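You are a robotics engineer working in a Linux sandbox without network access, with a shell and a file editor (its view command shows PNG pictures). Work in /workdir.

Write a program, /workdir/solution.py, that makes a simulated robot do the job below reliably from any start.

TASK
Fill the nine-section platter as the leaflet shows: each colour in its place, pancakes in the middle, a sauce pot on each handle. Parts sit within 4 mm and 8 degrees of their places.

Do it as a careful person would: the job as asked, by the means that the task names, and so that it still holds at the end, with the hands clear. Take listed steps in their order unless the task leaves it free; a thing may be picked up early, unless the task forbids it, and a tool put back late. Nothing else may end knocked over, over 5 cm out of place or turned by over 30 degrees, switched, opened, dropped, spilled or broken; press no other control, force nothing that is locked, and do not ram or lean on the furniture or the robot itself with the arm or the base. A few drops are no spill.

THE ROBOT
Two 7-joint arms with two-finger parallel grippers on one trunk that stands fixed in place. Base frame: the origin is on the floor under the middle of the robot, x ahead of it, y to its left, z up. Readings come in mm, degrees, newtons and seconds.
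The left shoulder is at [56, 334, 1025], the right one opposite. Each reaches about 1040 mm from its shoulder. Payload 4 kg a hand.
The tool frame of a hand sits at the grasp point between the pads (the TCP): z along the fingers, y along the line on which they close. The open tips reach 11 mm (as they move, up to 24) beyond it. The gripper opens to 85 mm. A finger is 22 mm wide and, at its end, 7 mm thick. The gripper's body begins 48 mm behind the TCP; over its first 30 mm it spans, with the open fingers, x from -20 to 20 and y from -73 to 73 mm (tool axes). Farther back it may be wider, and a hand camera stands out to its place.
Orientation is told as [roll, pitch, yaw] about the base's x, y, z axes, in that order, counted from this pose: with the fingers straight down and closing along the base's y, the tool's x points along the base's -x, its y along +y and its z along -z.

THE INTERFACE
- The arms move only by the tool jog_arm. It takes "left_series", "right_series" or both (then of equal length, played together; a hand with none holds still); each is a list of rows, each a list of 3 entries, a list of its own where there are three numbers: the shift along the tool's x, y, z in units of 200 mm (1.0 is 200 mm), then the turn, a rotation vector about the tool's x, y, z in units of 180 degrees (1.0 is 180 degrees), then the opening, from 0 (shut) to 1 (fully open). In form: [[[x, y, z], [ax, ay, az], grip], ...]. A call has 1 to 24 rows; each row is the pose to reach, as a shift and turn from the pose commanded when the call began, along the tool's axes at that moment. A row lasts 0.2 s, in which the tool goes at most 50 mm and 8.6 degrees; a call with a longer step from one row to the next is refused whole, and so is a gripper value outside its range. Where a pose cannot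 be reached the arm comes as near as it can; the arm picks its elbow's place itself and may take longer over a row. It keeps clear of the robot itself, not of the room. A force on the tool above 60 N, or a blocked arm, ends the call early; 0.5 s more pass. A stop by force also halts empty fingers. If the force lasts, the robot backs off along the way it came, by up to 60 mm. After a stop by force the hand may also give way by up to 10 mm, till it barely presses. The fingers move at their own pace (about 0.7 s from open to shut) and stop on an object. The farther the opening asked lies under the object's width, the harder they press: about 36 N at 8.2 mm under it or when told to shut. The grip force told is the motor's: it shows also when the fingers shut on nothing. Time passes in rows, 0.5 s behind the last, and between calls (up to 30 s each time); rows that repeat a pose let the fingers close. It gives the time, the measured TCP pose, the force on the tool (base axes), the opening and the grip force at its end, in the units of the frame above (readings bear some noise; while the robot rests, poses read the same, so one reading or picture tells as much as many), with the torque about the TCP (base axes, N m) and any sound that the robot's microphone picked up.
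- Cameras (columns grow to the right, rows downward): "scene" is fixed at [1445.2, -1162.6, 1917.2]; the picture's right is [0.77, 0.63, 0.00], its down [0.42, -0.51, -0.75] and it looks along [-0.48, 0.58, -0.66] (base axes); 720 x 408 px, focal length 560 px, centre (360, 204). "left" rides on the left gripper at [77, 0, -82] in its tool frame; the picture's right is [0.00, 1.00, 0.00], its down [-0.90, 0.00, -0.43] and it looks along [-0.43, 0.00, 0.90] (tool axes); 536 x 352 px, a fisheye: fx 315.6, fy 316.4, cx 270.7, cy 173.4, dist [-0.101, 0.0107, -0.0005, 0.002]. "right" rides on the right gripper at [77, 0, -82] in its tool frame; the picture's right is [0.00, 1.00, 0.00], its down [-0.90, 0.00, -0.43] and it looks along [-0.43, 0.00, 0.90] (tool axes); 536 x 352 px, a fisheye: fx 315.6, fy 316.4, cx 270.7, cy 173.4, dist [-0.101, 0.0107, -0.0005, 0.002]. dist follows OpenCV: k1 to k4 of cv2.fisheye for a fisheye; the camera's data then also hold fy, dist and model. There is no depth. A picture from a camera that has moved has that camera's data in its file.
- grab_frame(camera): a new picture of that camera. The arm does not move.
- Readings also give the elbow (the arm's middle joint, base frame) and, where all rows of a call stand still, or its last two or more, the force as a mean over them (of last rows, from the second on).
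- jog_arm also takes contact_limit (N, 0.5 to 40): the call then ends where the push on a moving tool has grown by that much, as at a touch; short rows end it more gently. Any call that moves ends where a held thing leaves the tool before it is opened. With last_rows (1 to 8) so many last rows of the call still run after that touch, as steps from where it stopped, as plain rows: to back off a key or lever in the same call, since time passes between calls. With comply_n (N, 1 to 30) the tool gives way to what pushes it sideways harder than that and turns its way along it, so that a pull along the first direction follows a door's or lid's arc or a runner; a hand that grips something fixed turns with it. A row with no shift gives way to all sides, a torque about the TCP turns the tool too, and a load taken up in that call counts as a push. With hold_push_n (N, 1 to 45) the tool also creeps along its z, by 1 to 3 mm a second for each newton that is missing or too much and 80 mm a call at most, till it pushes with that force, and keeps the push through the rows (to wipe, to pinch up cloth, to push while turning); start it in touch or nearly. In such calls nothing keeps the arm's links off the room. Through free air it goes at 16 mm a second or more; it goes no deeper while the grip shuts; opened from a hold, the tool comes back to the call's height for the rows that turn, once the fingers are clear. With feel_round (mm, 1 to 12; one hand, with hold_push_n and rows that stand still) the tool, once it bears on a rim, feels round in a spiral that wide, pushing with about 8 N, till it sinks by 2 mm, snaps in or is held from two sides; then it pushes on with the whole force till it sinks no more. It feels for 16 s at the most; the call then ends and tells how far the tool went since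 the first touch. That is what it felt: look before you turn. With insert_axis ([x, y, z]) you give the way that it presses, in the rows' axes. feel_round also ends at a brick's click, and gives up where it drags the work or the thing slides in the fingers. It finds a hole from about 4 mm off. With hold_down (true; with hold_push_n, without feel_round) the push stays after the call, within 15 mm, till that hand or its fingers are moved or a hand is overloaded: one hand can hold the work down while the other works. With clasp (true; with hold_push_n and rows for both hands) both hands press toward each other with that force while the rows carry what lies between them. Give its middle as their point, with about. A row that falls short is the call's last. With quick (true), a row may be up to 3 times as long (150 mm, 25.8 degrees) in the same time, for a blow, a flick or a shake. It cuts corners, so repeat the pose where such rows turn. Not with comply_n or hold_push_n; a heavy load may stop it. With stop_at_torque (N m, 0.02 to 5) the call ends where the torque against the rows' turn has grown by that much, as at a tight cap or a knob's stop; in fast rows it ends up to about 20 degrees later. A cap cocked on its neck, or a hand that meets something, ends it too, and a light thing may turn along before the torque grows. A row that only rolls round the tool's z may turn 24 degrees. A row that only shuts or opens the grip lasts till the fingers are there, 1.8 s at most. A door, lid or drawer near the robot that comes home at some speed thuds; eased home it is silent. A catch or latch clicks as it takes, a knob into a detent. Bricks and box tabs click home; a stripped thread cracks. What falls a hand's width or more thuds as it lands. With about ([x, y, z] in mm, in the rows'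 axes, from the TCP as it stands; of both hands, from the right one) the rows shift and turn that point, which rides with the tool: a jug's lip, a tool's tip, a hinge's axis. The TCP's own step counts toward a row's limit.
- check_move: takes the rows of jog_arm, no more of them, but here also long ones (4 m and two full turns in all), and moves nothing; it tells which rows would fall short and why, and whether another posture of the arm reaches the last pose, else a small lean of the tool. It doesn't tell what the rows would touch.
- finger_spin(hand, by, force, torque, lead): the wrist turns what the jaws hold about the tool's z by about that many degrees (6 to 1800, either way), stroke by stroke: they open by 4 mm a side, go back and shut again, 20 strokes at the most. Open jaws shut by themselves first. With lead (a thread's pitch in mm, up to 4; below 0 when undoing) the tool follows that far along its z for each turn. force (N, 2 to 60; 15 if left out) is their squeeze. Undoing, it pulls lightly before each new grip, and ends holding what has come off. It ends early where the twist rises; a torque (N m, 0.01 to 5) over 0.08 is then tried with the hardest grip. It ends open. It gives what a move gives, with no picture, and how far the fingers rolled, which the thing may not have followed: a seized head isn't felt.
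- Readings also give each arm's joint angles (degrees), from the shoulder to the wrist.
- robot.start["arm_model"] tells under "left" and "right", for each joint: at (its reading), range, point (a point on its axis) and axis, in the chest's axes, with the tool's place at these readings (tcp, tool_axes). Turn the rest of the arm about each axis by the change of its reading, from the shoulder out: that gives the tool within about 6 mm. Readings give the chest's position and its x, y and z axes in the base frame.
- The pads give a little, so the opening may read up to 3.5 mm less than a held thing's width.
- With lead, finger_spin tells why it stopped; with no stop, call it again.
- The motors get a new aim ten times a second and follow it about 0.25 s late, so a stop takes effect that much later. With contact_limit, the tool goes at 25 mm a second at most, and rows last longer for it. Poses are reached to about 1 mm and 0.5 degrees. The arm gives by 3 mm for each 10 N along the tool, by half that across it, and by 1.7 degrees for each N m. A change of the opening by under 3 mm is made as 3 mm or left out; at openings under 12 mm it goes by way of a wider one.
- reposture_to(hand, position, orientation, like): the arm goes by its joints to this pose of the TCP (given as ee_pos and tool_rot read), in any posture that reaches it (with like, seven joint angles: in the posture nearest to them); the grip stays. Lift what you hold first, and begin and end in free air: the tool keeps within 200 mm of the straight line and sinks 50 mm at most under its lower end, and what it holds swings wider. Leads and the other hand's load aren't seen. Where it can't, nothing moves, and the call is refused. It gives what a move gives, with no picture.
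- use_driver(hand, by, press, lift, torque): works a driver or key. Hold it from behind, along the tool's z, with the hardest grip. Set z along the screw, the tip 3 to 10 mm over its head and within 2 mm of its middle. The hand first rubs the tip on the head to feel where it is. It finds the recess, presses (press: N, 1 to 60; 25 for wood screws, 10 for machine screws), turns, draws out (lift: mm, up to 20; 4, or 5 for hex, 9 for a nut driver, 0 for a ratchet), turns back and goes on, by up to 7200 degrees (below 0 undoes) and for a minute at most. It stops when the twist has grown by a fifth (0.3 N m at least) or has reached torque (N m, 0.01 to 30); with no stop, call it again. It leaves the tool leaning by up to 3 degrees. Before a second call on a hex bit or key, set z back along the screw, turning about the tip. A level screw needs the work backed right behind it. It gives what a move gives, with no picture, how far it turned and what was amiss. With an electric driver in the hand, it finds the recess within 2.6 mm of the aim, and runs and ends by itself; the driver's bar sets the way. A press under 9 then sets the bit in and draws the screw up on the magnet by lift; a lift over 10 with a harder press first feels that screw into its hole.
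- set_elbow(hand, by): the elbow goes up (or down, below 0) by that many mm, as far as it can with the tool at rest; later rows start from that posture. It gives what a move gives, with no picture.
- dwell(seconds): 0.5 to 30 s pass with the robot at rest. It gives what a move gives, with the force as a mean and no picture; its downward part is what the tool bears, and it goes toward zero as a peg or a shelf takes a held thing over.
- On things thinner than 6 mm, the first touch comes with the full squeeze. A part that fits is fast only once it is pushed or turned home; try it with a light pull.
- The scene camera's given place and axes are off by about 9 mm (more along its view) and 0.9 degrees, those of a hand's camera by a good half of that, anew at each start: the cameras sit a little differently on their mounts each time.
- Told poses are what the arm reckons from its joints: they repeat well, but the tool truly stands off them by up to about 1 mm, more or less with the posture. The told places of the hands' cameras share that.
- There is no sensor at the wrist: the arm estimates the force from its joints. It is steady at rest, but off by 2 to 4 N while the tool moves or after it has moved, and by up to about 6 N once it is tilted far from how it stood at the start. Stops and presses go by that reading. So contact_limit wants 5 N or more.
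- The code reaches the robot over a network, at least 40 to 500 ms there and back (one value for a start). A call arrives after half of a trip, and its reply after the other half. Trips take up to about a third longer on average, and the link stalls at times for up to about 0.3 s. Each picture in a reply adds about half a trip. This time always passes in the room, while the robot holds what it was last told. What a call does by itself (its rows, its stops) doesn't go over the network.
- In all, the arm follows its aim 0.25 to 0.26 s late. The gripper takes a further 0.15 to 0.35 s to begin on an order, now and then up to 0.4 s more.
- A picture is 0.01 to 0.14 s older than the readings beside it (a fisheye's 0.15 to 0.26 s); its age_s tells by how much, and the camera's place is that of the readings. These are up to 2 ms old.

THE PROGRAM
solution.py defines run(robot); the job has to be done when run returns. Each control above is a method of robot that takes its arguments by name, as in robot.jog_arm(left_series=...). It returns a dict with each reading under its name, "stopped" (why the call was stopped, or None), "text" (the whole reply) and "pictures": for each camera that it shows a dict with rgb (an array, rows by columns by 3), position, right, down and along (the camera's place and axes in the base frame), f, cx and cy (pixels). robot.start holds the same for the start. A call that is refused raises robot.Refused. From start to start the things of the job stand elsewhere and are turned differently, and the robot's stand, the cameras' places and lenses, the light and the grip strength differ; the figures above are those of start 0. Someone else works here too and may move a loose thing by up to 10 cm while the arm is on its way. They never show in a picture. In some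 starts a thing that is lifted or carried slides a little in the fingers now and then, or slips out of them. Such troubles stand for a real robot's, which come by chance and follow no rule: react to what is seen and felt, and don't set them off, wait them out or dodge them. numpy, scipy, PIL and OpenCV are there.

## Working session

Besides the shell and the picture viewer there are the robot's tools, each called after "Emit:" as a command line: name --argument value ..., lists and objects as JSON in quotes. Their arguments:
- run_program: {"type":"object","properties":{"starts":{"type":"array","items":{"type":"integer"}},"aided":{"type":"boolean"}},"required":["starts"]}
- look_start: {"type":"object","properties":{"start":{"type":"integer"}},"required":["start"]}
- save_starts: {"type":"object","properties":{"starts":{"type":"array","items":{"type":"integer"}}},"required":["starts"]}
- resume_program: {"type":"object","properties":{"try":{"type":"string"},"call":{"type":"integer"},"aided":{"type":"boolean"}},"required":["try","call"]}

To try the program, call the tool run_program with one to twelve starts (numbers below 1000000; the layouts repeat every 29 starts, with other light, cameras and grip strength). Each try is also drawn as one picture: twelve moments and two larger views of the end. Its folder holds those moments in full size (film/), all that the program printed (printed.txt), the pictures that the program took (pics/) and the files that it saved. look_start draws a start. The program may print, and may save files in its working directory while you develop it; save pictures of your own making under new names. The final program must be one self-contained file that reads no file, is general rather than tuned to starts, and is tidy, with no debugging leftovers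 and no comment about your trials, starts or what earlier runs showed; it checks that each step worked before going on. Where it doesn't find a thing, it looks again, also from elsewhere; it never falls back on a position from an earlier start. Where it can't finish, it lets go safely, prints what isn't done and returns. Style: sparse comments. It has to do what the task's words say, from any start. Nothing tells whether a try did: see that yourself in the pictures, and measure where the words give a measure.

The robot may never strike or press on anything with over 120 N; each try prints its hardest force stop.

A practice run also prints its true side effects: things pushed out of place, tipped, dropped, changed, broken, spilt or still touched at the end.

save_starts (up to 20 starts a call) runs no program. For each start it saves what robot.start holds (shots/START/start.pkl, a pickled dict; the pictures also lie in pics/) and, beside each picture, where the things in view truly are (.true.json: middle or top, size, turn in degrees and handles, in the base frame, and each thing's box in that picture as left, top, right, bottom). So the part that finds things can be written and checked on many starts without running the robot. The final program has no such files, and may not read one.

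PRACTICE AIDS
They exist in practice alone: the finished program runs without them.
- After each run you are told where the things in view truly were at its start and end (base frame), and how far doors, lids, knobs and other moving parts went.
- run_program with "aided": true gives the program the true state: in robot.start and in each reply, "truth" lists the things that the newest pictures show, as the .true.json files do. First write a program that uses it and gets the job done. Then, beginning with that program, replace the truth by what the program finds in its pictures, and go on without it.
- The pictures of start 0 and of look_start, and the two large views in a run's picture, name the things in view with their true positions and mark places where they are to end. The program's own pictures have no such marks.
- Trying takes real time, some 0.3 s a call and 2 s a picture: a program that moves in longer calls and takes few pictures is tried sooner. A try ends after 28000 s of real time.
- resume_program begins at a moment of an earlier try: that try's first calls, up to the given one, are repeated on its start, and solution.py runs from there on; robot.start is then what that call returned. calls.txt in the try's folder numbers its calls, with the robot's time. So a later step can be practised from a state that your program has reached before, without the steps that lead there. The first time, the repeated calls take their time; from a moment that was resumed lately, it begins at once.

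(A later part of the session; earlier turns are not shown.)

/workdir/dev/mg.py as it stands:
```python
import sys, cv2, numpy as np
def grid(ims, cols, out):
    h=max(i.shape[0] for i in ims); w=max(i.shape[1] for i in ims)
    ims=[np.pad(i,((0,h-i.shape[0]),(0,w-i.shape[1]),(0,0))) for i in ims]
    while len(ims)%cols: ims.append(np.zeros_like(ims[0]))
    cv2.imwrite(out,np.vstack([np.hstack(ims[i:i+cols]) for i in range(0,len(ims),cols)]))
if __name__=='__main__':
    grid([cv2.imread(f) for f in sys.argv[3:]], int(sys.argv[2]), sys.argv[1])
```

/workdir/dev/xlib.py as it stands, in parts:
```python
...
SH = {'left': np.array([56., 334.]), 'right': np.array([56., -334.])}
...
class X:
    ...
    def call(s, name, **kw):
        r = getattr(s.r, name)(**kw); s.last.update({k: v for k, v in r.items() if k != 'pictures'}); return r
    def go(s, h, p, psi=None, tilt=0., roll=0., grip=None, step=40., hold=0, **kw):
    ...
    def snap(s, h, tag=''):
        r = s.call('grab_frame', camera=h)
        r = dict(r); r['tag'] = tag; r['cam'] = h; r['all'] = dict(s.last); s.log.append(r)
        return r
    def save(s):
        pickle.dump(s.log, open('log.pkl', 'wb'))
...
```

View /workdir/v/a.png

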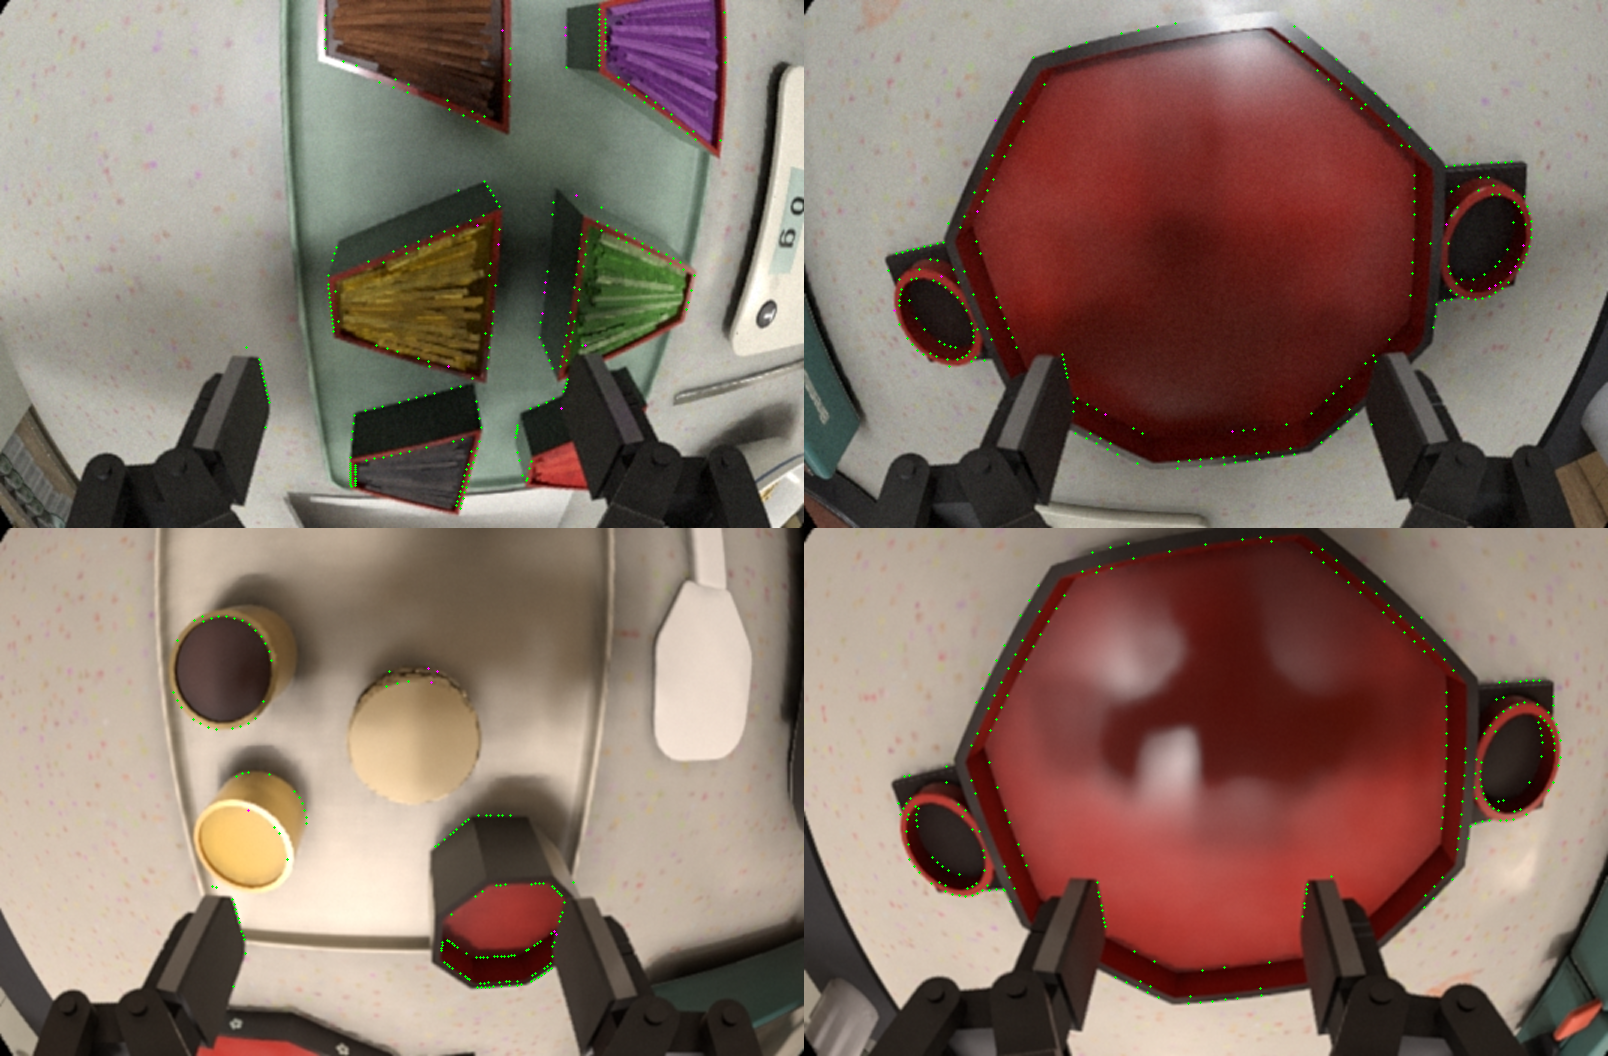

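```bash
cd /workdir; cat > dev/e2.py <<'E'
def tip(g): return 11+np.sqrt(57.5**2-(37-(85-g)/2)**2)-44
def run(robot):
    x = X(robot)
    T = {}
    def upd(r, *show):
        for t in r['truth']:
            T[t['name']] = t
            if any(s in t['name'] for s in show): print('   TRUTH', t['name'], t['centre'], t.get('yaw'), t.get('tilt'), t.get('foot_top_z'))
    upd(robot.start)
    def grip(h, g):
        x.grip[h] = g/85
        r = x.call('jog_arm', **{h+'_series': [[[0,0,0],[0,0,0],g/85]]})
        print('grip', g, r[h+'_finger_gap'], r[h+'_finger_force'], r[h+'_ft_force'], r['time_s'], r['stopped'])
        return r
    h = 'right'
    x.go(h, (450, -250, 1100), 90)
    P = T['lacquer platter']; c = np.array(P['centre'][:2]); a = np.radians(P['yaw']); u = np.array([np.cos(a), np.sin(a)])
    ring = c+122*u; psi = P['yaw'] % 360
    x.go(h, (*ring, 950), psi, grip=70/85); upd(x.snap(h), 'platter')
    x.go(h, (*ring, 857.5+tip(51)), psi, step=10, contact_limit=8)
    grip(h, 43)
    d = np.array([-30, -65])
    r = x.go(h, (*(ring+d), 857.5+tip(51)), psi, step=8); print(r['text'])
    grip(h, 70)
    x.go(h, (*(ring+d), 980), psi); upd(x.snap(h), 'platter')
    P = T['lacquer platter']; c = np.array(P['centre'][:2])
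    # radial grip of the beef dish into a slot
    x.go(h, (653, -220, 950), 270, grip=68/85); upd(x.snap(h), 'beef')
    x.go(h, (653, -220, 875+tip(57)), 270, step=10, contact_limit=8)
    grip(h, 51); x.snap(h)
    x.go(h, (653, -220, 940), 270, step=15); upd(x.snap(h), 'beef')
    a = P['yaw'] % 360-180; u = np.array([np.cos(np.radians(a)), np.sin(np.radians(a))])
    x.go(h, (*(c+58*u), 940), 270+a, step=25); upd(x.snap(h), 'beef')
    r = x.go(h, (*(c+58*u), 890), 270+a, step=5, contact_limit=6); print(r['text'])
    r = x.call('dwell', seconds=1); print(r['right_ee_pos'], r['right_ft_force'])
    grip(h, 64)
    x.go(h, (*(c+58*u), 950), 270+a); upd(x.snap(h), 'beef')
    # side grip of the yolk dish
    x.go(h, (653, -315, 950), 180, grip=75/85); upd(x.snap(h), 'yolk')
    x.go(h, (650, -315, 866+tip(55)), 180, step=10, contact_limit=8)
    grip(h, 50); upd(x.snap(h), 'yolk')
    x.go(h, (650, -315, 940), 180, step=15); upd(x.snap(h), 'yolk')
    x.go(h, (520, -315, 940), 150, step=25); upd(x.snap(h), 'yolk')
    r = x.go(h, (520, -315, 875), 150, step=5, contact_limit=6)
    grip(h, 75)
    x.go(h, (520, -315, 950), 150); upd(x.snap(h), 'yolk')
    x.go(h, (450, -300, 1050), 150)
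    h = 'left'
    x.go(h, (560, 400, 1080), 320)
    x.go(h, (706, 348, 950), 300, grip=58/85); upd(x.snap(h), 'pancake')
    x.go(h, (706, 348, 871+tip(46)), 300, step=10, contact_limit=8)
    for g in (52, 48, 45): grip(h, g)
    x.snap(h)
    x.go(h, (706, 348, 930), 300, step=15); upd(x.snap(h), 'pancake')
    x.go(h, (706, 348, 885), 300, step=5, contact_limit=6)
    grip(h, 58)
    x.go(h, (706, 348, 950), 300); upd(x.snap(h), 'pancake')
    x.go(h, (639, 308, 950), 270, grip=54/85); upd(x.snap(h), 'mustard')
    x.go(h, (639, 308, 870+tip(42)), 270, step=10, contact_limit=8)
    grip(h, 37)
    x.go(h, (639, 308, 940), 270, step=15); upd(x.snap(h), 'mustard')
    a = P['yaw'] % 360; u = np.array([np.cos(np.radians(a)), np.sin(np.radians(a))])
    x.go(h, (*(c+122*u), 940), 180, step=25); upd(x.snap(h), 'mustard')
    r = x.go(h, (*(c+122*u), 885), 180, step=5, contact_limit=6)
    grip(h, 54)
    x.go(h, (*(c+122*u), 960), 180); upd(x.snap(h), 'mustard')
    x.save()
E
cat dev/xlib.py dev/e2.py > solution.py
```

```text
(no output)
```

Emit:
run_program --starts '[0]' --aided true

```text
start 0: the program ran to its end; ended at 103 s after 63 calls; force stops 0; side effects: none; picture: runs/005_start0/film.png
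truly, at the start (base frame, mm): lacquer platter middle [607.0, 65.0, 861.0], turned -171.0 degrees; cucumber dish middle [739.0, -315.0, 871.0], turned 92.0 degrees; egg yolk dish middle [653.0, -315.0, 871.0], turned -89.0 degrees; beef dish middle [653.0, -220.0, 871.0], turned -90.0 degrees; egg white dish middle [736.0, 474.0, 871.0], turned 89.0 degrees; red pepper dish middle [739.0, -410.0, 871.0], turned -87.0 degrees; mushroom dish middle [653.0, -410.0, 871.0], turned -94.0 degrees; carrot dish middle [650.0, 475.0, 871.0], turned 92.0 degrees; red cabbage dish middle [739.0, -220.0, 871.0], turned -90.0 degrees; eight-sided dish middle [742.0, 279.0, 877.0], turned -90.0 degrees; pancake stack middle [706.0, 348.0, 867.0], turned 87.0 degrees; mustard pot middle [639.0, 308.0, 868.0], turned 80.0 degrees; soy sauce pot middle [641.0, 377.0, 868.0], turned -176.0 degrees; leaflet middle [673.0, -689.0, 983.0], turned -89.0 degrees
truly, at the end (base frame, mm): lacquer platter middle [578.0, 9.0, 861.0], turned -166.0 degrees; cucumber dish middle [739.0, -315.0, 871.0], turned 92.0 degrees; egg yolk dish middle [525.0, -317.0, 867.0], turned -120.0 degrees; beef dish middle [634.0, 22.0, 872.0], turned -75.0 degrees; egg white dish middle [736.0, 474.0, 871.0], turned 89.0 degrees; red pepper dish middle [739.0, -410.0, 871.0], turned -87.0 degrees; mushroom dish middle [653.0, -410.0, 871.0], turned -94.0 degrees; carrot dish middle [650.0, 475.0, 871.0], turned 92.0 degrees; red cabbage dish middle [739.0, -220.0, 871.0], turned -90.0 degrees; eight-sided dish middle [742.0, 279.0, 877.0], turned -90.0 degrees; pancake stack middle [706.0, 348.0, 867.0], turned 87.0 degrees; mustard pot middle [459.0, -21.0, 870.0], turned -10.0 degrees; soy sauce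 pot middle [641.0, 377.0, 868.0], turned -176.0 degrees; small green tray middle [696.0, -315.0, 856.0], turned -90.0 degrees; canister lever middle [829.0, -63.0, 912.0], turned to 0.0 degrees (shut 0.0, open 45.0); camping stove knob middle [835.0, -120.0, 900.0], turned to 0.0 degrees (shut 0.0, open 150.0)
truly, parts that move: middle island drawer slides from 0 (shut) to 359 (open) mm: 0 at the start, 0 to 0 on the way, 0 at the end; canister lever turns from 0 (shut) to 45 (open) degrees: 0 at the start, 0 to 0 on the way, 0 at the end; left island drawer slides from 0 (shut) to 359 (open) mm: 0 at the start, 0 to 0 on the way, 0 at the end; camping stove knob turns from 0 (shut) to 150 (open) degrees: 0 at the start, 0 to 0 on the way, 0 at the end; kitchen scale tare button slides from 0 (shut) to 2 (open) mm: -0 at the start, -0 to -0 on the way, -0 at the end; rice cooker cook button slides from 0 (shut) to 3 (open) mm: -0 at the start, -0 to -0 on the way, -0 at the end
] gap 58.5 0.0 F [0.5, 1.8, 0.7] j [-8.2, 55.3, -18.0, 48.6, 14.9, 77.9, -125.5] t 70.7 None []
grip 52 52.5 0.1 [0.5, 1.8, 0.7] 72.1 None
grip 48 48.3 0.0 [0.5, 1.8, 0.8] 73.3 None
grip 45 45.3 0.1 [0.6, 1.9, 0.7] 74.7 None
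left go [706. 348. 930.] [300.   0.   0.] err [ 0.2 -0.1 -0.3] [-0.14  0.04  0.1 ] gap 45.3 0.0 F [-0.7, 0.1, -1.6] j [-7.6, 54.0, -17.6, 44.0, 14.1, 83.5, -124.7] t 76.5 None []
   TRUTH pancake stack [706.0, 348.0, 867.0] 87.0 0 [854.0, 880.0]
left go [706. 348. 885.] [300.   0.   0.] err [0.1 0.1 0.5] [ 0.31  0.06 -0.2 ] gap 45.3 0.1 F [0.1, 1.5, -0.2] j [-7.6, 55.5, -16.7, 49.2, 14.4, 76.9, -125.2] t 79.5 None []
grip 58 58.5 0.0 [0.0, 1.6, -0.3] 80.8 None
left go [706. 348. 950.] [300.   0.   0.] err [-0.2 -0.6  0.6] [ 0.22  0.01 -0.2 ] gap 58.5 0.0 F [0.3, 2.0, -0.1] j [-7.2, 53.5, -18.2, 41.4, 14.9, 86.7, -124.5] t 82.0 None []
   TRUTH pancake stack [706.0, 348.0, 867.0] 87.0 0 [854.0, 880.0]
left go [639. 308. 950.] [270.   0.   0.] err [ 0.   0.5 -0.9] [-0.2 -0.1 -0.1] gap 54.3 0.1 F [0.9, 2.1, -0.5] j [-9.9, 43.5, -25.0, 63.9, 17.3, 75.9, -103.0] t 84.0 None []
   TRUTH mustard pot [639.0, 308.0, 868.0] 80.0 0 [854.0, 883.0]
left go [639.  308.  892.4] [270.   0.   0.] err [0.  0.3 0.1] [-0.3  0.   0. ] gap 54.3 0.1 F [0.5, 1.7, 1.6] j [-10.3, 46.5, -24.9, 69.2, 18.9, 68.2, -104.7] t 87.4 None []
grip 37 41.1 17.3 [0.3, 1.8, 1.3] 89.4 None
left go [639. 308. 940.] [270.   0.   0.] err [ 0.2 -0.5  0.3] [ 0.4 -0.1 -0. ] gap 41.1 16.9 F [-1.0, 1.1, -2.7] j [-9.3, 43.9, -24.5, 64.7, 17.8, 74.9, -103.7] t 91.0 None []
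   TRUTH mustard pot [639.0, 307.0, 916.0] 80.0 1 [901.0, 931.0]
left go [459.6 -20.5 940. ] [180.   0.   0.] err [ 1.4 -1.  -0.5] [ 0.  -0.1  0.2] gap 41.1 17.2 F [0.2, 2.0, -0.9] j [16.8, 43.5, -47.3, 76.0, 31.9, 73.9, -65.0] t 95.2 None []
   TRUTH mustard pot [460.0, -22.0, 916.0] -10.0 0 [901.0, 930.0]
left go [459.6 -20.5 885. ] [180.   0.   0.] err [0.3 0.  8.7] [-0.  -0.1 -0.2] gap 41.1 17.6 F [0.9, 1.6, 1.2] j [16.6, 46.3, -46.4, 80.5, 34.6, 67.7, -67.0] t 98.6 stopped in row 11 (left hand): the force on the tool changed by as much as was asked; the commanded pose now lies on the row's line, as far along as the tool got []
grip 54 54.9 0.0 [0.7, 1.2, 0.7] 100.0 None
left go [459.6 -20.5 960. ] [180.   0.   0.] err [ 0.5  0.1 -1.3] [-0.3  0.3  0.3] gap 54.3 0.0 F [-0.8, 1.1, -0.1] j [16.4, 42.3, -47.7, 74.3, 30.4, 76.2, -63.8] t 102.0 None []
   TRUTH mustard pot [459.0, -21.0, 870.0] -10.0 0 [855.0, 884.0]
```

```bash
cd /workdir/runs/005_start0; grep -v '^left_\|^chest\|_elbow\|joint angles' printed.txt | sed 's/ j \[[^]]*\]//' | cut -c1-250 | head -66; cd /workdir; python3 - <<'E'
import sys; sys.path.insert(0,'dev')
from mg import *; import pickle
L=pickle.load(open('runs/005_start0/log.pkl','rb'))
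ims=[r['pictures'][r['cam']]['rgb'][...,::-1] for r in L]
grid([ims[i] for i in (0,4,5,6,8,9,13,16,17)],3,'v/a.png')
E
```

```text
right go [ 450. -250. 1100.] [90.  0.  0.] err [0.2 0.4 0.2] [-0.1  0.  -0.2] gap 85.2 0.0 F [-2.8, -0.6, 0.5] t 3.2 None []
right go [486.5  45.9 950. ] [189.   0.   0.] err [-1.3  0.6 -0.5] [0.  0.  0.3] gap 70.5 0.0 F [-0.7, -1.5, -0.2] t 6.8 None []
   TRUTH lacquer platter [607.0, 65.0, 861.0] -171.0 0 [850.0, 872.0]
right go [486.5  45.9 878.4] [189.   0.   0.] err [-0.3 -0.5  0.4] [ 0.11 -0.08 -0.2 ] gap 69.9 0.1 F [-1.6, 1.2, 2.4] t 10.8 None []
grip 43 51.9 29.3 [-2.2, 1.3, 2.0] 12.4 None
right go [456.5 -19.1 878.4] [189.   0.   0.] err [0.5 0.4 0.4] [-0.15  0.28  0.2 ] gap 51.6 29.5 F [-2.0, 0.8, -0.8] t 14.9 None []
time_s: 14.9
right_ee_pos: [457.0, -18.7, 878.8]
right_tool_rot: [0.1, -0.3, -170.8]
right_ft_force: [-2.0, 0.8, -0.8]
right_torque: [-0.07, -0.28, 0.22]
right_finger_gap: 51.6
right_finger_force: 29.5
right joints allow a turn about the tool's z of: [190.0, -250.0]
grip 70 70.5 0.1 [-1.8, 0.2, -0.2] 16.3 None
right go [456.5 -19.1 980. ] [189.   0.   0.] err [-0.5  0.2  0.7] [ 0.23 -0.17 -0.3 ] gap 70.5 0.1 F [-1.0, 0.7, -1.2] t 17.7 None []
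   TRUTH lacquer platter [578.0, 9.0, 861.0] -166.0 0 [850.0, 872.0]
right go [ 653. -220.  950.] [270.   0.   0.] err [ 1.1 -0.3 -0.8] [-0.2  0.3  0.2] gap 67.5 0.1 F [2.4, 0.0, 0.5] t 21.1 None []
   TRUTH beef dish [653.0, -220.0, 871.0] -90.0 0 [854.0, 888.0]
right go [ 653.  -220.   894.7] [270.   0.   0.] err [-0.4  0.9  0.5] [-0.  -0.1  0. ] gap 67.5 0.1 F [0.3, 0.5, 0.9] t 24.4 None []
grip 51 56.7 20.6 [0.3, 0.5, 1.0] 26.0 None
right go [ 653. -220.  940.] [270.   0.   0.] err [ 0.  -0.4 -0.2] [ 0.1 -0.1  0.1] gap 56.7 20.9 F [-0.2, 0.7, -0.6] t 27.8 None []
   TRUTH beef dish [653.0, -221.0, 915.0] -90.0 0 [898.0, 932.0]
right go [634.3  23.  940. ] [284.   0.   0.] err [ 1.1  0.8 -0.8] [-0.24  0.15 -0.2 ] gap 56.7 20.6 F [-2.4, -0.1, -1.0] t 30.9 None []
   TRUTH beef dish [635.0, 22.0, 914.0] -76.0 0 [897.0, 931.0]
right go [634.3  23.  890. ] [284.   0.   0.] err [ 0.1 -0.5  6.8] [ 0.27 -0.24  0.2 ] gap 56.7 20.0 F [-0.6, -0.1, 1.6] t 34.3 stopped in row 10 (right hand): the force on the tool changed by as much as was asked; the commanded pose now lies on the 
time_s: 34.3
right_ee_pos: [634.4, 22.5, 896.8]
right_tool_rot: [0.3, 0.2, -75.8]
right_ft_force: [-0.6, -0.1, 1.6]
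right_torque: [-0.12, -0.23, 0.04]
right_finger_gap: 56.7
right_finger_force: 20.0
right joints allow a turn about the tool's z of: [250.0, -120.0]
stopped in row 10 (right hand): the force on the tool changed by as much as was asked; the commanded pose now lies on the row's line, as far along as the tool got
[634.5, 22.7, 896.8] [-0.4, -0.4, 1.6]
grip 64 63.9 0.1 [-0.5, -0.1, 1.6] 37.4 None
right go [634.3  23.  950. ] [284.   0.   0.] err [-0.2 -0.1  0. ] [-0.02  0.1  -0.2 ] gap 63.9 0.1 F [-0.8, 0.3, -0.7] t 38.5 None []
   TRUTH beef dish [634.0, 22.0, 872.0] -76.0 0 [855.0, 889.0]
right go [ 653. -315.  950.] [180.   0.   0.] err [ 0.  -0.3  1. ] [ 0.1 -0.1 -0.2] gap 74.7 0.1 F [-0.3, 0.3, 1.2] t 42.5 None []
   TRUTH egg yolk dish [653.0, -315.0, 871.0] -89.0 0 [854.0, 888.0]
right go [ 650.  -315.   886.1] [180.   0.   0.] err [-0.6  0.5 -1.6] [ 0.   0.  -0.1] gap 74.7 0.1 F [-0.7, 0.2, 1.1] t 46.3 None []
grip 50 53.1 17.0 [-0.6, 0.1, 1.0] 47.7 None
   TRUTH egg yolk dish [654.0, -314.0, 871.0] -90.0 0 [854.0, 888.0]
right go [ 650. -315.  940.] [180.   0.   0.] err [ 0.4 -0.6  0.5] [-0.   0.1  0.4] gap 53.1 17.3 F [-2.1, 0.7, -0.6] t 49.7 None []
   TRUTH egg yolk dish [654.0, -315.0, 926.0] -90.0 0 [909.0, 943.0]
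right go [ 520. -315.  940.] [150.   0.   0.] err [-0.4  0.6 -0.4] [-0.11  0.41  0.  ] gap 53.1 17.2 F [-0.3, 0.0, -3.0] t 52.5 None []
   TRUTH egg yolk dish [523.0, -317.0, 925.0] -120.0 0 [908.0, 942.0]
right go [ 520. -315.  875.] [150.   0.   0.] err [-0.3  0.1  5.9] [-0.2  -0.35 -0.  ] gap 52.5 18.9 F [-1.8, 0.3, 2.5] t 56.4 stopped in row 13 (right hand): the force on the tool changed by as much as was asked; the commanded pose now lies on the r
grip 75 75.6 0.0 [-1.4, 0.3, 1.7] 57.9 None
right go [ 520. -315.  950.] [150.   0.   0.] err [ 0.3 -0.5  0.7] [ 0.26 -0.15 -0.  ] gap 75.6 0.1 F [-1.7, 0.3, -1.3] t 59.2 None []
   TRUTH egg yolk dish [525.0, -317.0, 867.0] -120.0 0 [850.0, 884.0]
right go [ 450. -300. 1050.] [150.   0.   0.] err [0.2 0.5 0.1] [-0.05 -0.09 -0.  ] gap 75.6 0.0 F [-0.7, -0.8, 0.1] t 61.2 None []
left go [ 560.  400. 1080.] [320.   0.   0.] err [-0.8  0.6 -0.1] [ 0.08 -0.06 -0.1 ] gap 85.2 0.0 F [0.3, 1.9, -1.0] t 64.3 None []
left go [706. 348. 950.] [300.   0.   0.] err [ 0.5 -0.6  0.9] [-0.14  0.04  0.1 ] gap 58.5 0.0 F [0.1, 1.8, -0.2] t 67.2 None []
   TRUTH pancake stack [706.0, 348.0, 867.0] 87.0 0 [854.0, 880.0]
left go [706.  348.  892.8] [300.   0.   0.] err [-0.2  0.4 -1.3] [-0.19  0.12  0.1 ] gap 58.5 0.0 F [0.5, 1.8, 0.7] t 70.7 None []
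grip 52 52.5 0.1 [0.5, 1.8, 0.7] 72.1 None
grip 48 48.3 0.0 [0.5, 1.8, 0.8] 73.3 None
grip 45 45.3 0.1 [0.6, 1.9, 0.7] 74.7 None
left go [706. 348. 930.] [300.   0.   0.] err [ 0.2 -0.1 -0.3] [-0.14  0.04  0.1 ] gap 45.3 0.0 F [-0.7, 0.1, -1.6] t 76.5 None []
   TRUTH pancake stack [706.0, 348.0, 867.0] 87.0 0 [854.0, 880.0]
left go [706. 348. 885.] [300.   0.   0.] err [0.1 0.1 0.5] [ 0.31  0.06 -0.2 ] gap 45.3 0.1 F [0.1, 1.5, -0.2] t 79.5 None []
grip 58 58.5 0.0 [0.0, 1.6, -0.3] 80.8 None
left go [706. 348. 950.] [300.   0.   0.] err [-0.2 -0.6  0.6] [ 0.22  0.01 -0.2 ] gap 58.5 0.0 F [0.3, 2.0, -0.1] t 82.0 None []
   TRUTH pancake stack [706.0, 348.0, 867.0] 87.0 0 [854.0, 880.0]
```

View /workdir/v/a.png

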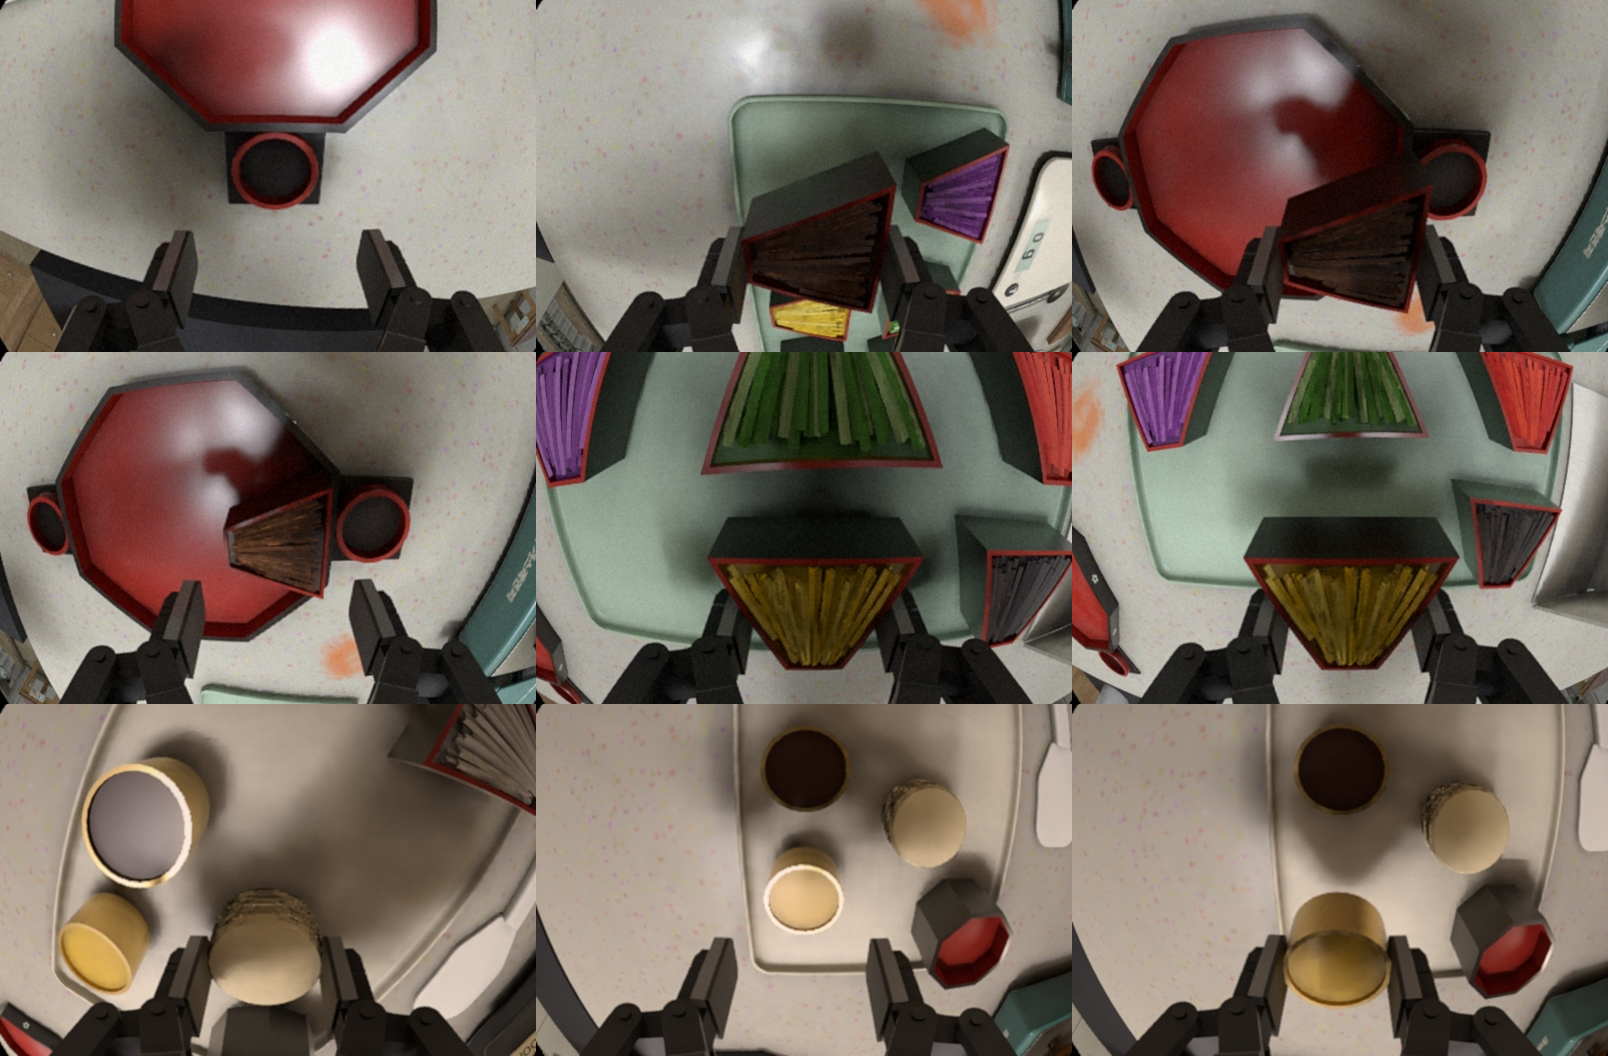

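```bash
cd /workdir; cat > dev/e3.py <<'E'
def tip(g): return 11+np.sqrt(57.5**2-(37-(85-g)/2)**2)-44
def run(robot):
    import builtins
    x = X(robot)
    T = {t['name']: t for t in robot.start['truth']}
    out = []
    global print
    print = lambda *a: out.append(a) if (len(a) > 1 and a[1] == 'go' and np.abs(a[5]).max() < 3) else builtins.print(*a)
    def grip(h, g):
        x.grip[h] = g/85
        r = x.call('jog_arm', **{h+'_series': [[[0,0,0],[0,0,0],g/85]]})
        print('grip', g, r[h+'_finger_gap'], r[h+'_finger_force'])
        return r
    c = np.array(T['lacquer platter']['centre'][:2])
    def calviews(h):
        d = c-SH[h]; az = np.degrees(np.arctan2(d[1], d[0])); p = SH[h]+d*min(1, 665/np.linalg.norm(d))
        for a in ((270, 180, 90) if h == 'right' else (90, 180, 270)):
            x.go(h, (*p, 980), az+a); x.snap(h, 'cal')
    x.go('left', (400, 480, 1100), 90 if x.q['left'][0] < 180 else 330)
    h = 'right'
    x.go(h, (430, -620, 1130), 0 if x.q[h][0] < 180 else 0, tilt=0)
    x.go(h, (450, -620, 1130), 0, tilt=-45); x.snap(h, 'leaf')
    x.go(h, (480, -250, 1080), 150)
    for p in ((650, -290), (650, -150), (605, 0)):
        x.go(h, (*p, 1040), 270); x.snap(h, 'sweep')
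    calviews(h)
    x.go(h, (400, -480, 1100), 90)
    h = 'left'
    for p in ((620, 600), (650, 440), (650, 270), (630, 100)):
        x.go(h, (*p, 1040), 90); x.snap(h, 'sweep')
    calviews(h)
    for r in x.log:
        for t in r['truth']: T[t['name']] = t
    k = T['pancake stack']['centre']
    x.go(h, (k[0], k[1], 1000), 270)
    x.go(h, (k[0], k[1], 945), 270, grip=54/85); x.snap(h, 'hover')
    r = x.go(h, (k[0], k[1], 871+tip(44)), 270, step=10, contact_limit=8)
    if not r['stopped']:
        g = [43.5, 42, 40, 30][int(c[0]) % 4]
        grip(h, g)
        x.go(h, (k[0], k[1], 930), 270, step=15); r = x.snap(h, 'held')
        print([(t['centre'], t['tilt'], t['size']) for t in r['truth'] if 'pancake' in t['name']], x.last['left_finger_gap'], x.last['left_finger_force'])
        x.go(h, (k[0], k[1], 888), 270, step=5, contact_limit=6)
        grip(h, 54)
    x.go(h, (k[0], k[1], 960), 270)
    x.save()
E
cat dev/xlib.py dev/e3.py > solution.py
```

```text
(no output)
```

Emit:
run_program --starts '[5,16,24,13]' --aided true

```text
start 5: the program ran to its end; ended at 78 s after 45 calls; force stops 0; side effects: none; picture: runs/006_start5/film.png
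truly, at the start (base frame, mm): lacquer platter middle [633.0, -6.0, 861.0], turned -66.0 degrees; cucumber dish middle [739.0, -365.0, 871.0], turned 92.0 degrees; egg yolk dish middle [653.0, -365.0, 871.0], turned -89.0 degrees; beef dish middle [653.0, -270.0, 871.0], turned -90.0 degrees; egg white dish middle [695.0, 451.0, 871.0], turned 99.0 degrees; red pepper dish middle [739.0, -460.0, 871.0], turned -87.0 degrees; mushroom dish middle [656.0, -468.0, 871.0], turned -6.0 degrees; carrot dish middle [610.0, 437.0, 871.0], turned 102.0 degrees; red cabbage dish middle [739.0, -270.0, 871.0], turned -90.0 degrees; eight-sided dish middle [729.0, 251.0, 877.0], turned 6.0 degrees; pancake stack middle [716.0, 374.0, 867.0], turned -81.0 degrees; mustard pot middle [612.0, 337.0, 868.0], turned 45.0 degrees; soy sauce pot middle [625.0, 235.0, 868.0], turned 76.0 degrees; small cream tray middle [668.0, 350.0, 856.0], turned -81.0 degrees; left island drawer middle [564.0, 287.0, 713.0], slid to 0.0 (shut 0.0, open 359.0); small green tray middle [696.0, -365.0, 856.0], turned -90.0 degrees
truly, at the end (base frame, mm): lacquer platter middle [633.0, -6.0, 861.0], turned -66.0 degrees; cucumber dish middle [739.0, -365.0, 871.0], turned 92.0 degrees; egg yolk dish middle [653.0, -365.0, 871.0], turned -89.0 degrees; beef dish middle [653.0, -270.0, 871.0], turned -90.0 degrees; egg white dish middle [695.0, 451.0, 871.0], turned 99.0 degrees; red pepper dish middle [739.0, -460.0, 871.0], turned -87.0 degrees; mushroom dish middle [656.0, -468.0, 871.0], turned -6.0 degrees; carrot dish middle [610.0, 437.0, 871.0], turned 102.0 degrees; red cabbage dish middle [739.0, -270.0, 871.0], turned -90.0 degrees; eight-sided dish middle [729.0, 251.0, 877.0],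 turned 6.0 degrees; pancake stack middle [717.0, 373.0, 867.0], turned -80.0 degrees; mustard pot middle [612.0, 337.0, 868.0], turned 45.0 degrees; soy sauce pot middle [625.0, 235.0, 868.0], turned 76.0 degrees; small cream tray middle [668.0, 350.0, 856.0], turned -81.0 degrees; rice paddle middle [835.0, 387.0, 854.0], turned -86.0 degrees; rice cooker cancel button middle [890.0, 401.0, 925.0], slid to -0.0 (shut 0.0, open 3.0)
truly, parts that move: left island drawer slides from 0 (shut) to 359 (open) mm: 0 at the start, 0 to 0 on the way, 0 at the end; right island drawer slides from 0 (shut) to 359 (open) mm: 0 at the start, 0 to 0 on the way, 0 at the end; middle island drawer slides from 0 (shut) to 359 (open) mm: 0 at the start, 0 to 0 on the way, 0 at the end; camping stove knob turns from 0 (shut) to 150 (open) degrees: 0 at the start, 0 to 0 on the way, 0 at the end; canister lever turns from 0 (shut) to 45 (open) degrees: 0 at the start, 0 to 0 on the way, 0 at the end; kitchen scale tare button slides from 0 (shut) to 2 (open) mm: -0 at the start, -0 to -0 on the way, -0 at the end; rice cooker cancel button slides from 0 (shut) to 3 (open) mm: -0 at the start, -0 to -0 on the way, -0 at the end; rice cooker cook button slides from 0 (shut) to 3 (open) mm: -0 at the start, -0 to -0 on the way, -0 at the end
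grip 42 42.4 1.8
[([716.0, 374.0, 905.0], 0, [46.0, 46.0, 26.0])] 42.4 2.4
grip 54 54.4 0.0

start 16: the program crashed; ended at 30 s after 17 calls; force stops 0; side effects: none; picture: runs/006_start16/film.png
truly, at the start (base frame, mm): lacquer platter middle [722.0, -61.0, 861.0], turned -87.0 degrees; cucumber dish middle [739.0, -415.0, 871.0], turned 92.0 degrees; egg yolk dish middle [653.0, -415.0, 871.0], turned -89.0 degrees; beef dish middle [653.0, -320.0, 871.0], turned -90.0 degrees; egg white dish middle [703.0, 390.0, 871.0], turned 97.0 degrees; red pepper dish middle [739.0, -510.0, 871.0], turned -87.0 degrees; mushroom dish middle [653.0, -510.0, 871.0], turned -94.0 degrees; carrot dish middle [618.0, 379.0, 871.0], turned 100.0 degrees; red cabbage dish middle [739.0, -320.0, 871.0], turned -90.0 degrees; eight-sided dish middle [736.0, 197.0, 877.0], turned -83.0 degrees; pancake stack middle [722.0, 313.0, 867.0], turned -83.0 degrees; mustard pot middle [656.0, 241.0, 868.0], turned 71.0 degrees; soy sauce pot middle [651.0, 169.0, 868.0], turned 70.0 degrees; small cream tray middle [673.0, 290.0, 856.0], turned -83.0 degrees
truly, at the end (base frame, mm): lacquer platter middle [722.0, -61.0, 861.0], turned -87.0 degrees; cucumber dish middle [739.0, -415.0, 871.0], turned 92.0 degrees; egg yolk dish middle [653.0, -415.0, 871.0], turned -89.0 degrees; beef dish middle [653.0, -320.0, 871.0], turned -90.0 degrees; egg white dish middle [703.0, 390.0, 871.0], turned 97.0 degrees; red pepper dish middle [739.0, -510.0, 871.0], turned -87.0 degrees; mushroom dish middle [653.0, -510.0, 871.0], turned -94.0 degrees; carrot dish middle [618.0, 379.0, 871.0], turned 100.0 degrees; red cabbage dish middle [739.0, -320.0, 871.0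], turned -90.0 degrees; eight-sided dish middle [736.0, 197.0, 877.0], turned -83.0 degrees; pancake stack middle [722.0, 313.0, 867.0], turned -83.0 degrees; mustard pot middle [656.0, 241.0, 868.0], turned 71.0 degrees; soy sauce pot middle [651.0, 169.0, 868.0], turned 70.0 degrees; canister lever middle [829.0, -163.0, 912.0], turned to 0.0 degrees (shut 0.0, open 45.0); camping stove knob middle [835.0, -220.0, 900.0], turned to 0.0 degrees (shut 0.0, open 150.0); small green tray middle [696.0, -415.0, 856.0], turned -90.0 degrees
truly, parts that move: middle island drawer slides from 0 (shut) to 359 (open) mm: 0 at the start, 0 to 0 on the way, 0 at the end; canister lever turns from 0 (shut) to 45 (open) degrees: 0 at the start, 0 to 0 on the way, 0 at the end; camping stove knob turns from 0 (shut) to 150 (open) degrees: 0 at the start, 0 to 0 on the way, 0 at the end
right go [ 650. -150. 1040.] [270.   0.   0.] err [ 0.  -8.7  0.1] [ 0.1 -0.4 -0.6] gap 85.1 0.0 F [-1.0, -1.3, 1.3] j [175.3, -59.3, 97.2, 40.9, 64.2, 108.0, 50.9] t 28.1 None []
right go [ 605.    0. 1040.] [270.   0.   0.] err [  44.5 -157.1    0.2] [ 0.1 -0.4 -0.6] gap 85.1 0.0 F [-0.7, -1.2, 1.6] j [175.4, -59.8, 95.5, 41.1, 65.6, 108.6, 50.3] t 28.9 None []
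right go [671.3 -81.8 980. ] [292.28921006   0.           0.        ] err [-21.2 -74.5  58.8] [  0.16  -0.28 -22.39] gap 85.1 0.0 F [-1.0, -1.4, 1.4] j [175.6, -59.9, 95.6, 40.9, 65.7, 108.5, 50.9] t 29.8 None []
Traceback (most recent call last):
  File "solution.py", line 73, in run
    calviews(h)
    ~~~~~~~~^^^
  File "solution.py", line 65, in calviews
    x.go(h, (*p, 980), az+a); x.snap(h, 'cal')
    ~~~~^^^^^^^^^^^^^^^^^^^^
  File "solution.py", line 33, in go
    r = s.call('jog_arm', **{h+'_series': rows}, **kw)
  File "solution.py", line 22, in call
    r = getattr(s.r, name)(**kw); s.last.update({k: v for k, v in r.items() if k != 'pictures'}); return r
Refused: row 1 steps farther than a row can; nothing moved

start 24: the program ran to its end; ended at 63 s after 43 calls; force stops 0; side effects: none; picture: runs/006_start24/film.png
truly, at the start (base frame, mm): lacquer platter middle [649.0, 198.0, 861.0], turned 173.0 degrees; cucumber dish middle [739.0, -215.0, 871.0], turned 92.0 degrees; egg yolk dish middle [653.0, -215.0, 871.0], turned -89.0 degrees; beef dish middle [653.0, -120.0, 871.0], turned -90.0 degrees; egg white dish middle [717.0, 600.0, 871.0], turned 92.0 degrees; red pepper dish middle [739.0, -310.0, 871.0], turned -87.0 degrees; mushroom dish middle [653.0, -310.0, 871.0], turned -94.0 degrees; carrot dish middle [631.0, 597.0, 871.0], turned 95.0 degrees; red cabbage dish middle [739.0, -120.0, 871.0], turned -90.0 degrees; eight-sided dish middle [732.0, 405.0, 877.0], turned -88.0 degrees; pancake stack middle [729.0, 521.0, 867.0], turned -88.0 degrees; mustard pot middle [623.0, 477.0, 868.0], turned -163.0 degrees; soy sauce pot middle [623.0, 393.0, 868.0], turned 110.0 degrees; leaflet middle [696.0, -582.0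, 983.0], turned -90.0 degrees; right island drawer middle [564.0, -537.0, 713.0], slid to 0.0 (shut 0.0, open 359.0)
truly, at the end (base frame, mm): lacquer platter middle [649.0, 198.0, 861.0], turned 173.0 degrees; cucumber dish middle [739.0, -215.0, 871.0], turned 92.0 degrees; egg yolk dish middle [653.0, -215.0, 871.0], turned -89.0 degrees; beef dish middle [653.0, -120.0, 871.0], turned -90.0 degrees; egg white dish middle [717.0, 600.0, 871.0], turned 92.0 degrees; red pepper dish middle [739.0, -310.0, 871.0], turned -87.0 degrees; mushroom dish middle [653.0, -310.0, 871.0], turned -94.0 degrees; carrot dish middle [631.0, 597.0, 871.0], turned 95.0 degrees; red cabbage dish middle [739.0, -120.0, 871.0], turned -90.0 degrees; eight-sided dish middle [732.0, 405.0, 877.0], turned -88.0 degrees; pancake stack middle [729.0, 521.0, 867.0], turned -87.0 degrees; mustard pot middle [623.0, 477.0, 868.0], turned -163.0 degrees; soy sauce pot middle [623.0, 393.0, 868.0], turned 110.0 degrees; small cream tray middle [677.0, 503.0, 856.0], turned -88.0 degrees; rice paddle middle [835.0, 537.0, 854.0], turned -86.0 degrees; rice cooker cancel button middle [890.0, 551.0, 925.0], slid to -0.0 (shut 0.0, open 3.0)
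truly, parts that move: right island drawer slides from 0 (shut) to 359 (open) mm: 0 at the start, 0 to 0 on the way, 0 at the end; left island drawer slides from 0 (shut) to 359 (open) mm: 0 at the start, 0 to 0 on the way, 0 at the end; kitchen scale tare button slides from 0 (shut) to 2 (open) mm: -0 at the start, -0 to -0 on the way, -0 at the end; camping stove knob turns from 0 (shut) to 150 (open) degrees: 0 at the start, 0 to 0 on the way, 0 at the end; canister lever turns from 0 (shut) to 45 (open) degrees: 0 at the start, 0 to 0 on the way, 0 at the end; middle island drawer slides from 0 (shut) to 359 (open) mm: 0 at the start, 0 to 0 on the way, 0 at the end; rice cooker cancel button slides from 0 (shut) to 3 (open) mm: -0 at the start, -0 to -0 on the way, -0 at the end; rice cooker cook button slides from 0 (shut) to 3 (open) mm: -0 at the start, -0 to -0 on the way, -0 at the end
left go [ 630.  100. 1040.] [90.  0.  0.] err [ 5.1 42.5  0.1] [ 0.  -0.2  0.2] gap 85.3 0.1 F [-0.6, 1.2, 0.2] j [175.5, -59.3, 94.6, 44.5, 64.8, 108.2, 47.0] t 40.1 None []
left go [ 729.  521. 1000.] [270.   0.   0.] err [ -7.9 -32.2  -2.6] [ 0.3 -0.1 -1.7] gap 85.3 0.1 F [-1.1, 1.1, 0.6] j [164.2, -67.8, 123.8, 2.0, 55.8, 111.0, -74.2] t 50.4 None []
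grip 42 42.9 0.5
[([729.0, 520.0, 904.0], 1, [46.0, 46.0, 26.0])] 42.9 0.9
grip 54 54.0 0.0

start 13: the program ran to its end; ended at 72 s after 45 calls; force stops 0; side effects: none; picture: runs/006_start13/film.png
truly, at the start (base frame, mm): lacquer platter middle [651.0, 171.0, 861.0], turned -22.0 degrees; cucumber dish middle [701.0, -179.0, 871.0], turned 94.0 degrees; egg yolk dish middle [614.0, -182.0, 871.0], turned -87.0 degrees; beef dish middle [614.0, -77.0, 871.0], turned -104.0 degrees; egg white dish middle [707.0, 593.0, 871.0], turned 89.0 degrees; red pepper dish middle [704.0, -274.0, 871.0], turned -84.0 degrees; mushroom dish middle [618.0, -277.0, 871.0], turned -91.0 degrees; carrot dish middle [621.0, 593.0, 871.0], turned 92.0 degrees; red cabbage dish middle [697.0, -84.0, 871.0], turned -87.0 degrees; eight-sided dish middle [714.0, 398.0, 877.0], turned -90.0 degrees; pancake stack middle [716.0, 514.0, 867.0], turned -90.0 degrees; mustard pot middle [633.0, 442.0, 868.0], turned -29.0 degrees; soy sauce pot middle [616.0, 510.0, 868.0], turned -90.0 degrees; small green tray middle [657.0, -180.0, 856.0], turned -88.0 degrees; small cream tray middle [664.0, 498.0, 856.0], turned -90.0 degrees; middle island drawer middle [564.0, -50.0, 713.0], slid to 0.0 (shut 0.0, open 359.0)
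truly, at the end (base frame, mm): lacquer platter middle [651.0, 171.0, 861.0], turned -22.0 degrees; cucumber dish middle [701.0, -179.0, 871.0], turned 94.0 degrees; egg yolk dish middle [614.0, -182.0, 871.0], turned -87.0 degrees; beef dish middle [614.0, -77.0, 871.0], turned -104.0 degrees; egg white dish middle [707.0, 593.0, 871.0], turned 89.0 degrees; red pepper dish middle [704.0, -274.0, 871.0], turned -84.0 degrees; mushroom dish middle [618.0, -277.0, 871.0], turned -91.0 degrees; carrot dish middle [621.0, 593.0, 871.0], turned 92.0 degrees; red cabbage dish middle [697.0, -84.0, 871.0], turned -87.0 degrees; eight-sided dish middle [714.0, 398.0, 877.0], turned -90.0 degrees; pancake stack middle [717.0, 514.0, 867.0], turned -90.0 degrees; mustard pot middle [633.0, 442.0, 868.0], turned -29.0 degrees; soy sauce pot middle [616.0, 510.0, 868.0], turned -90.0 degrees; small cream tray middle [664.0, 498.0, 856.0], turned -90.0 degrees; rice paddle middle [835.0, 537.0, 854.0], turned -86.0 degrees; rice cooker cook button middle [890.0, 479.0, 925.0], slid to -0.0 (shut 0.0, open 3.0)
truly, parts that move: middle island drawer slides from 0 (shut) to 359 (open) mm: 0 at the start, 0 to 0 on the way, 0 at the end; left island drawer slides from 0 (shut) to 359 (open) mm: 0 at the start, 0 to 0 on the way, 0 at the end; kitchen scale tare button slides from 0 (shut) to 2 (open) mm: -0 at the start, -0 to -0 on the way, -0 at the end; camping stove knob turns from 0 (shut) to 150 (open) degrees: 0 at the start, 0 to 0 on the way, 0 at the end; canister lever turns from 0 (shut) to 45 (open) degrees: 0 at the start, 0 to 0 on the way, 0 at the end; right island drawer slides from 0 (shut) to 359 (open) mm: 0 at the start, 0 to 0 on the way, 0 at the end;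 rice cooker cook button slides from 0 (shut) to 3 (open) mm: -0 at the start, -0 to -0 on the way, -0 at the end
left go [ 716.  514. 1000.] [270.   0.   0.] err [ -0.9 -11.   -0.4] [-0.1  0.  -0.6] gap 85.3 0.2 F [-0.9, 0.4, -0.5] j [-14.9, 66.3, 0.8, 2.2, -0.9, 111.5, -74.5] t 59.6 None []
grip 30 34.7 16.2
[([717.0, 514.0, 902.0], 1, [46.0, 46.0, 26.0])] 34.7 16.7
left go [716. 514. 888.] [270.   0.   0.] err [ 0.2 -0.2  6.3] [-0.1  0.2 -0.2] gap 34.7 16.2 F [-1.0, -0.8, 0.9] j [-14.0, 61.2, 6.9, 33.0, -6.0, 86.2, -72.0] t 69.7 stopped in row 9 (left hand): the force on the tool changed by as much as was asked; the commanded pose now lies on the row's line, as far along as the tool got []
grip 54 54.4 0.0
```

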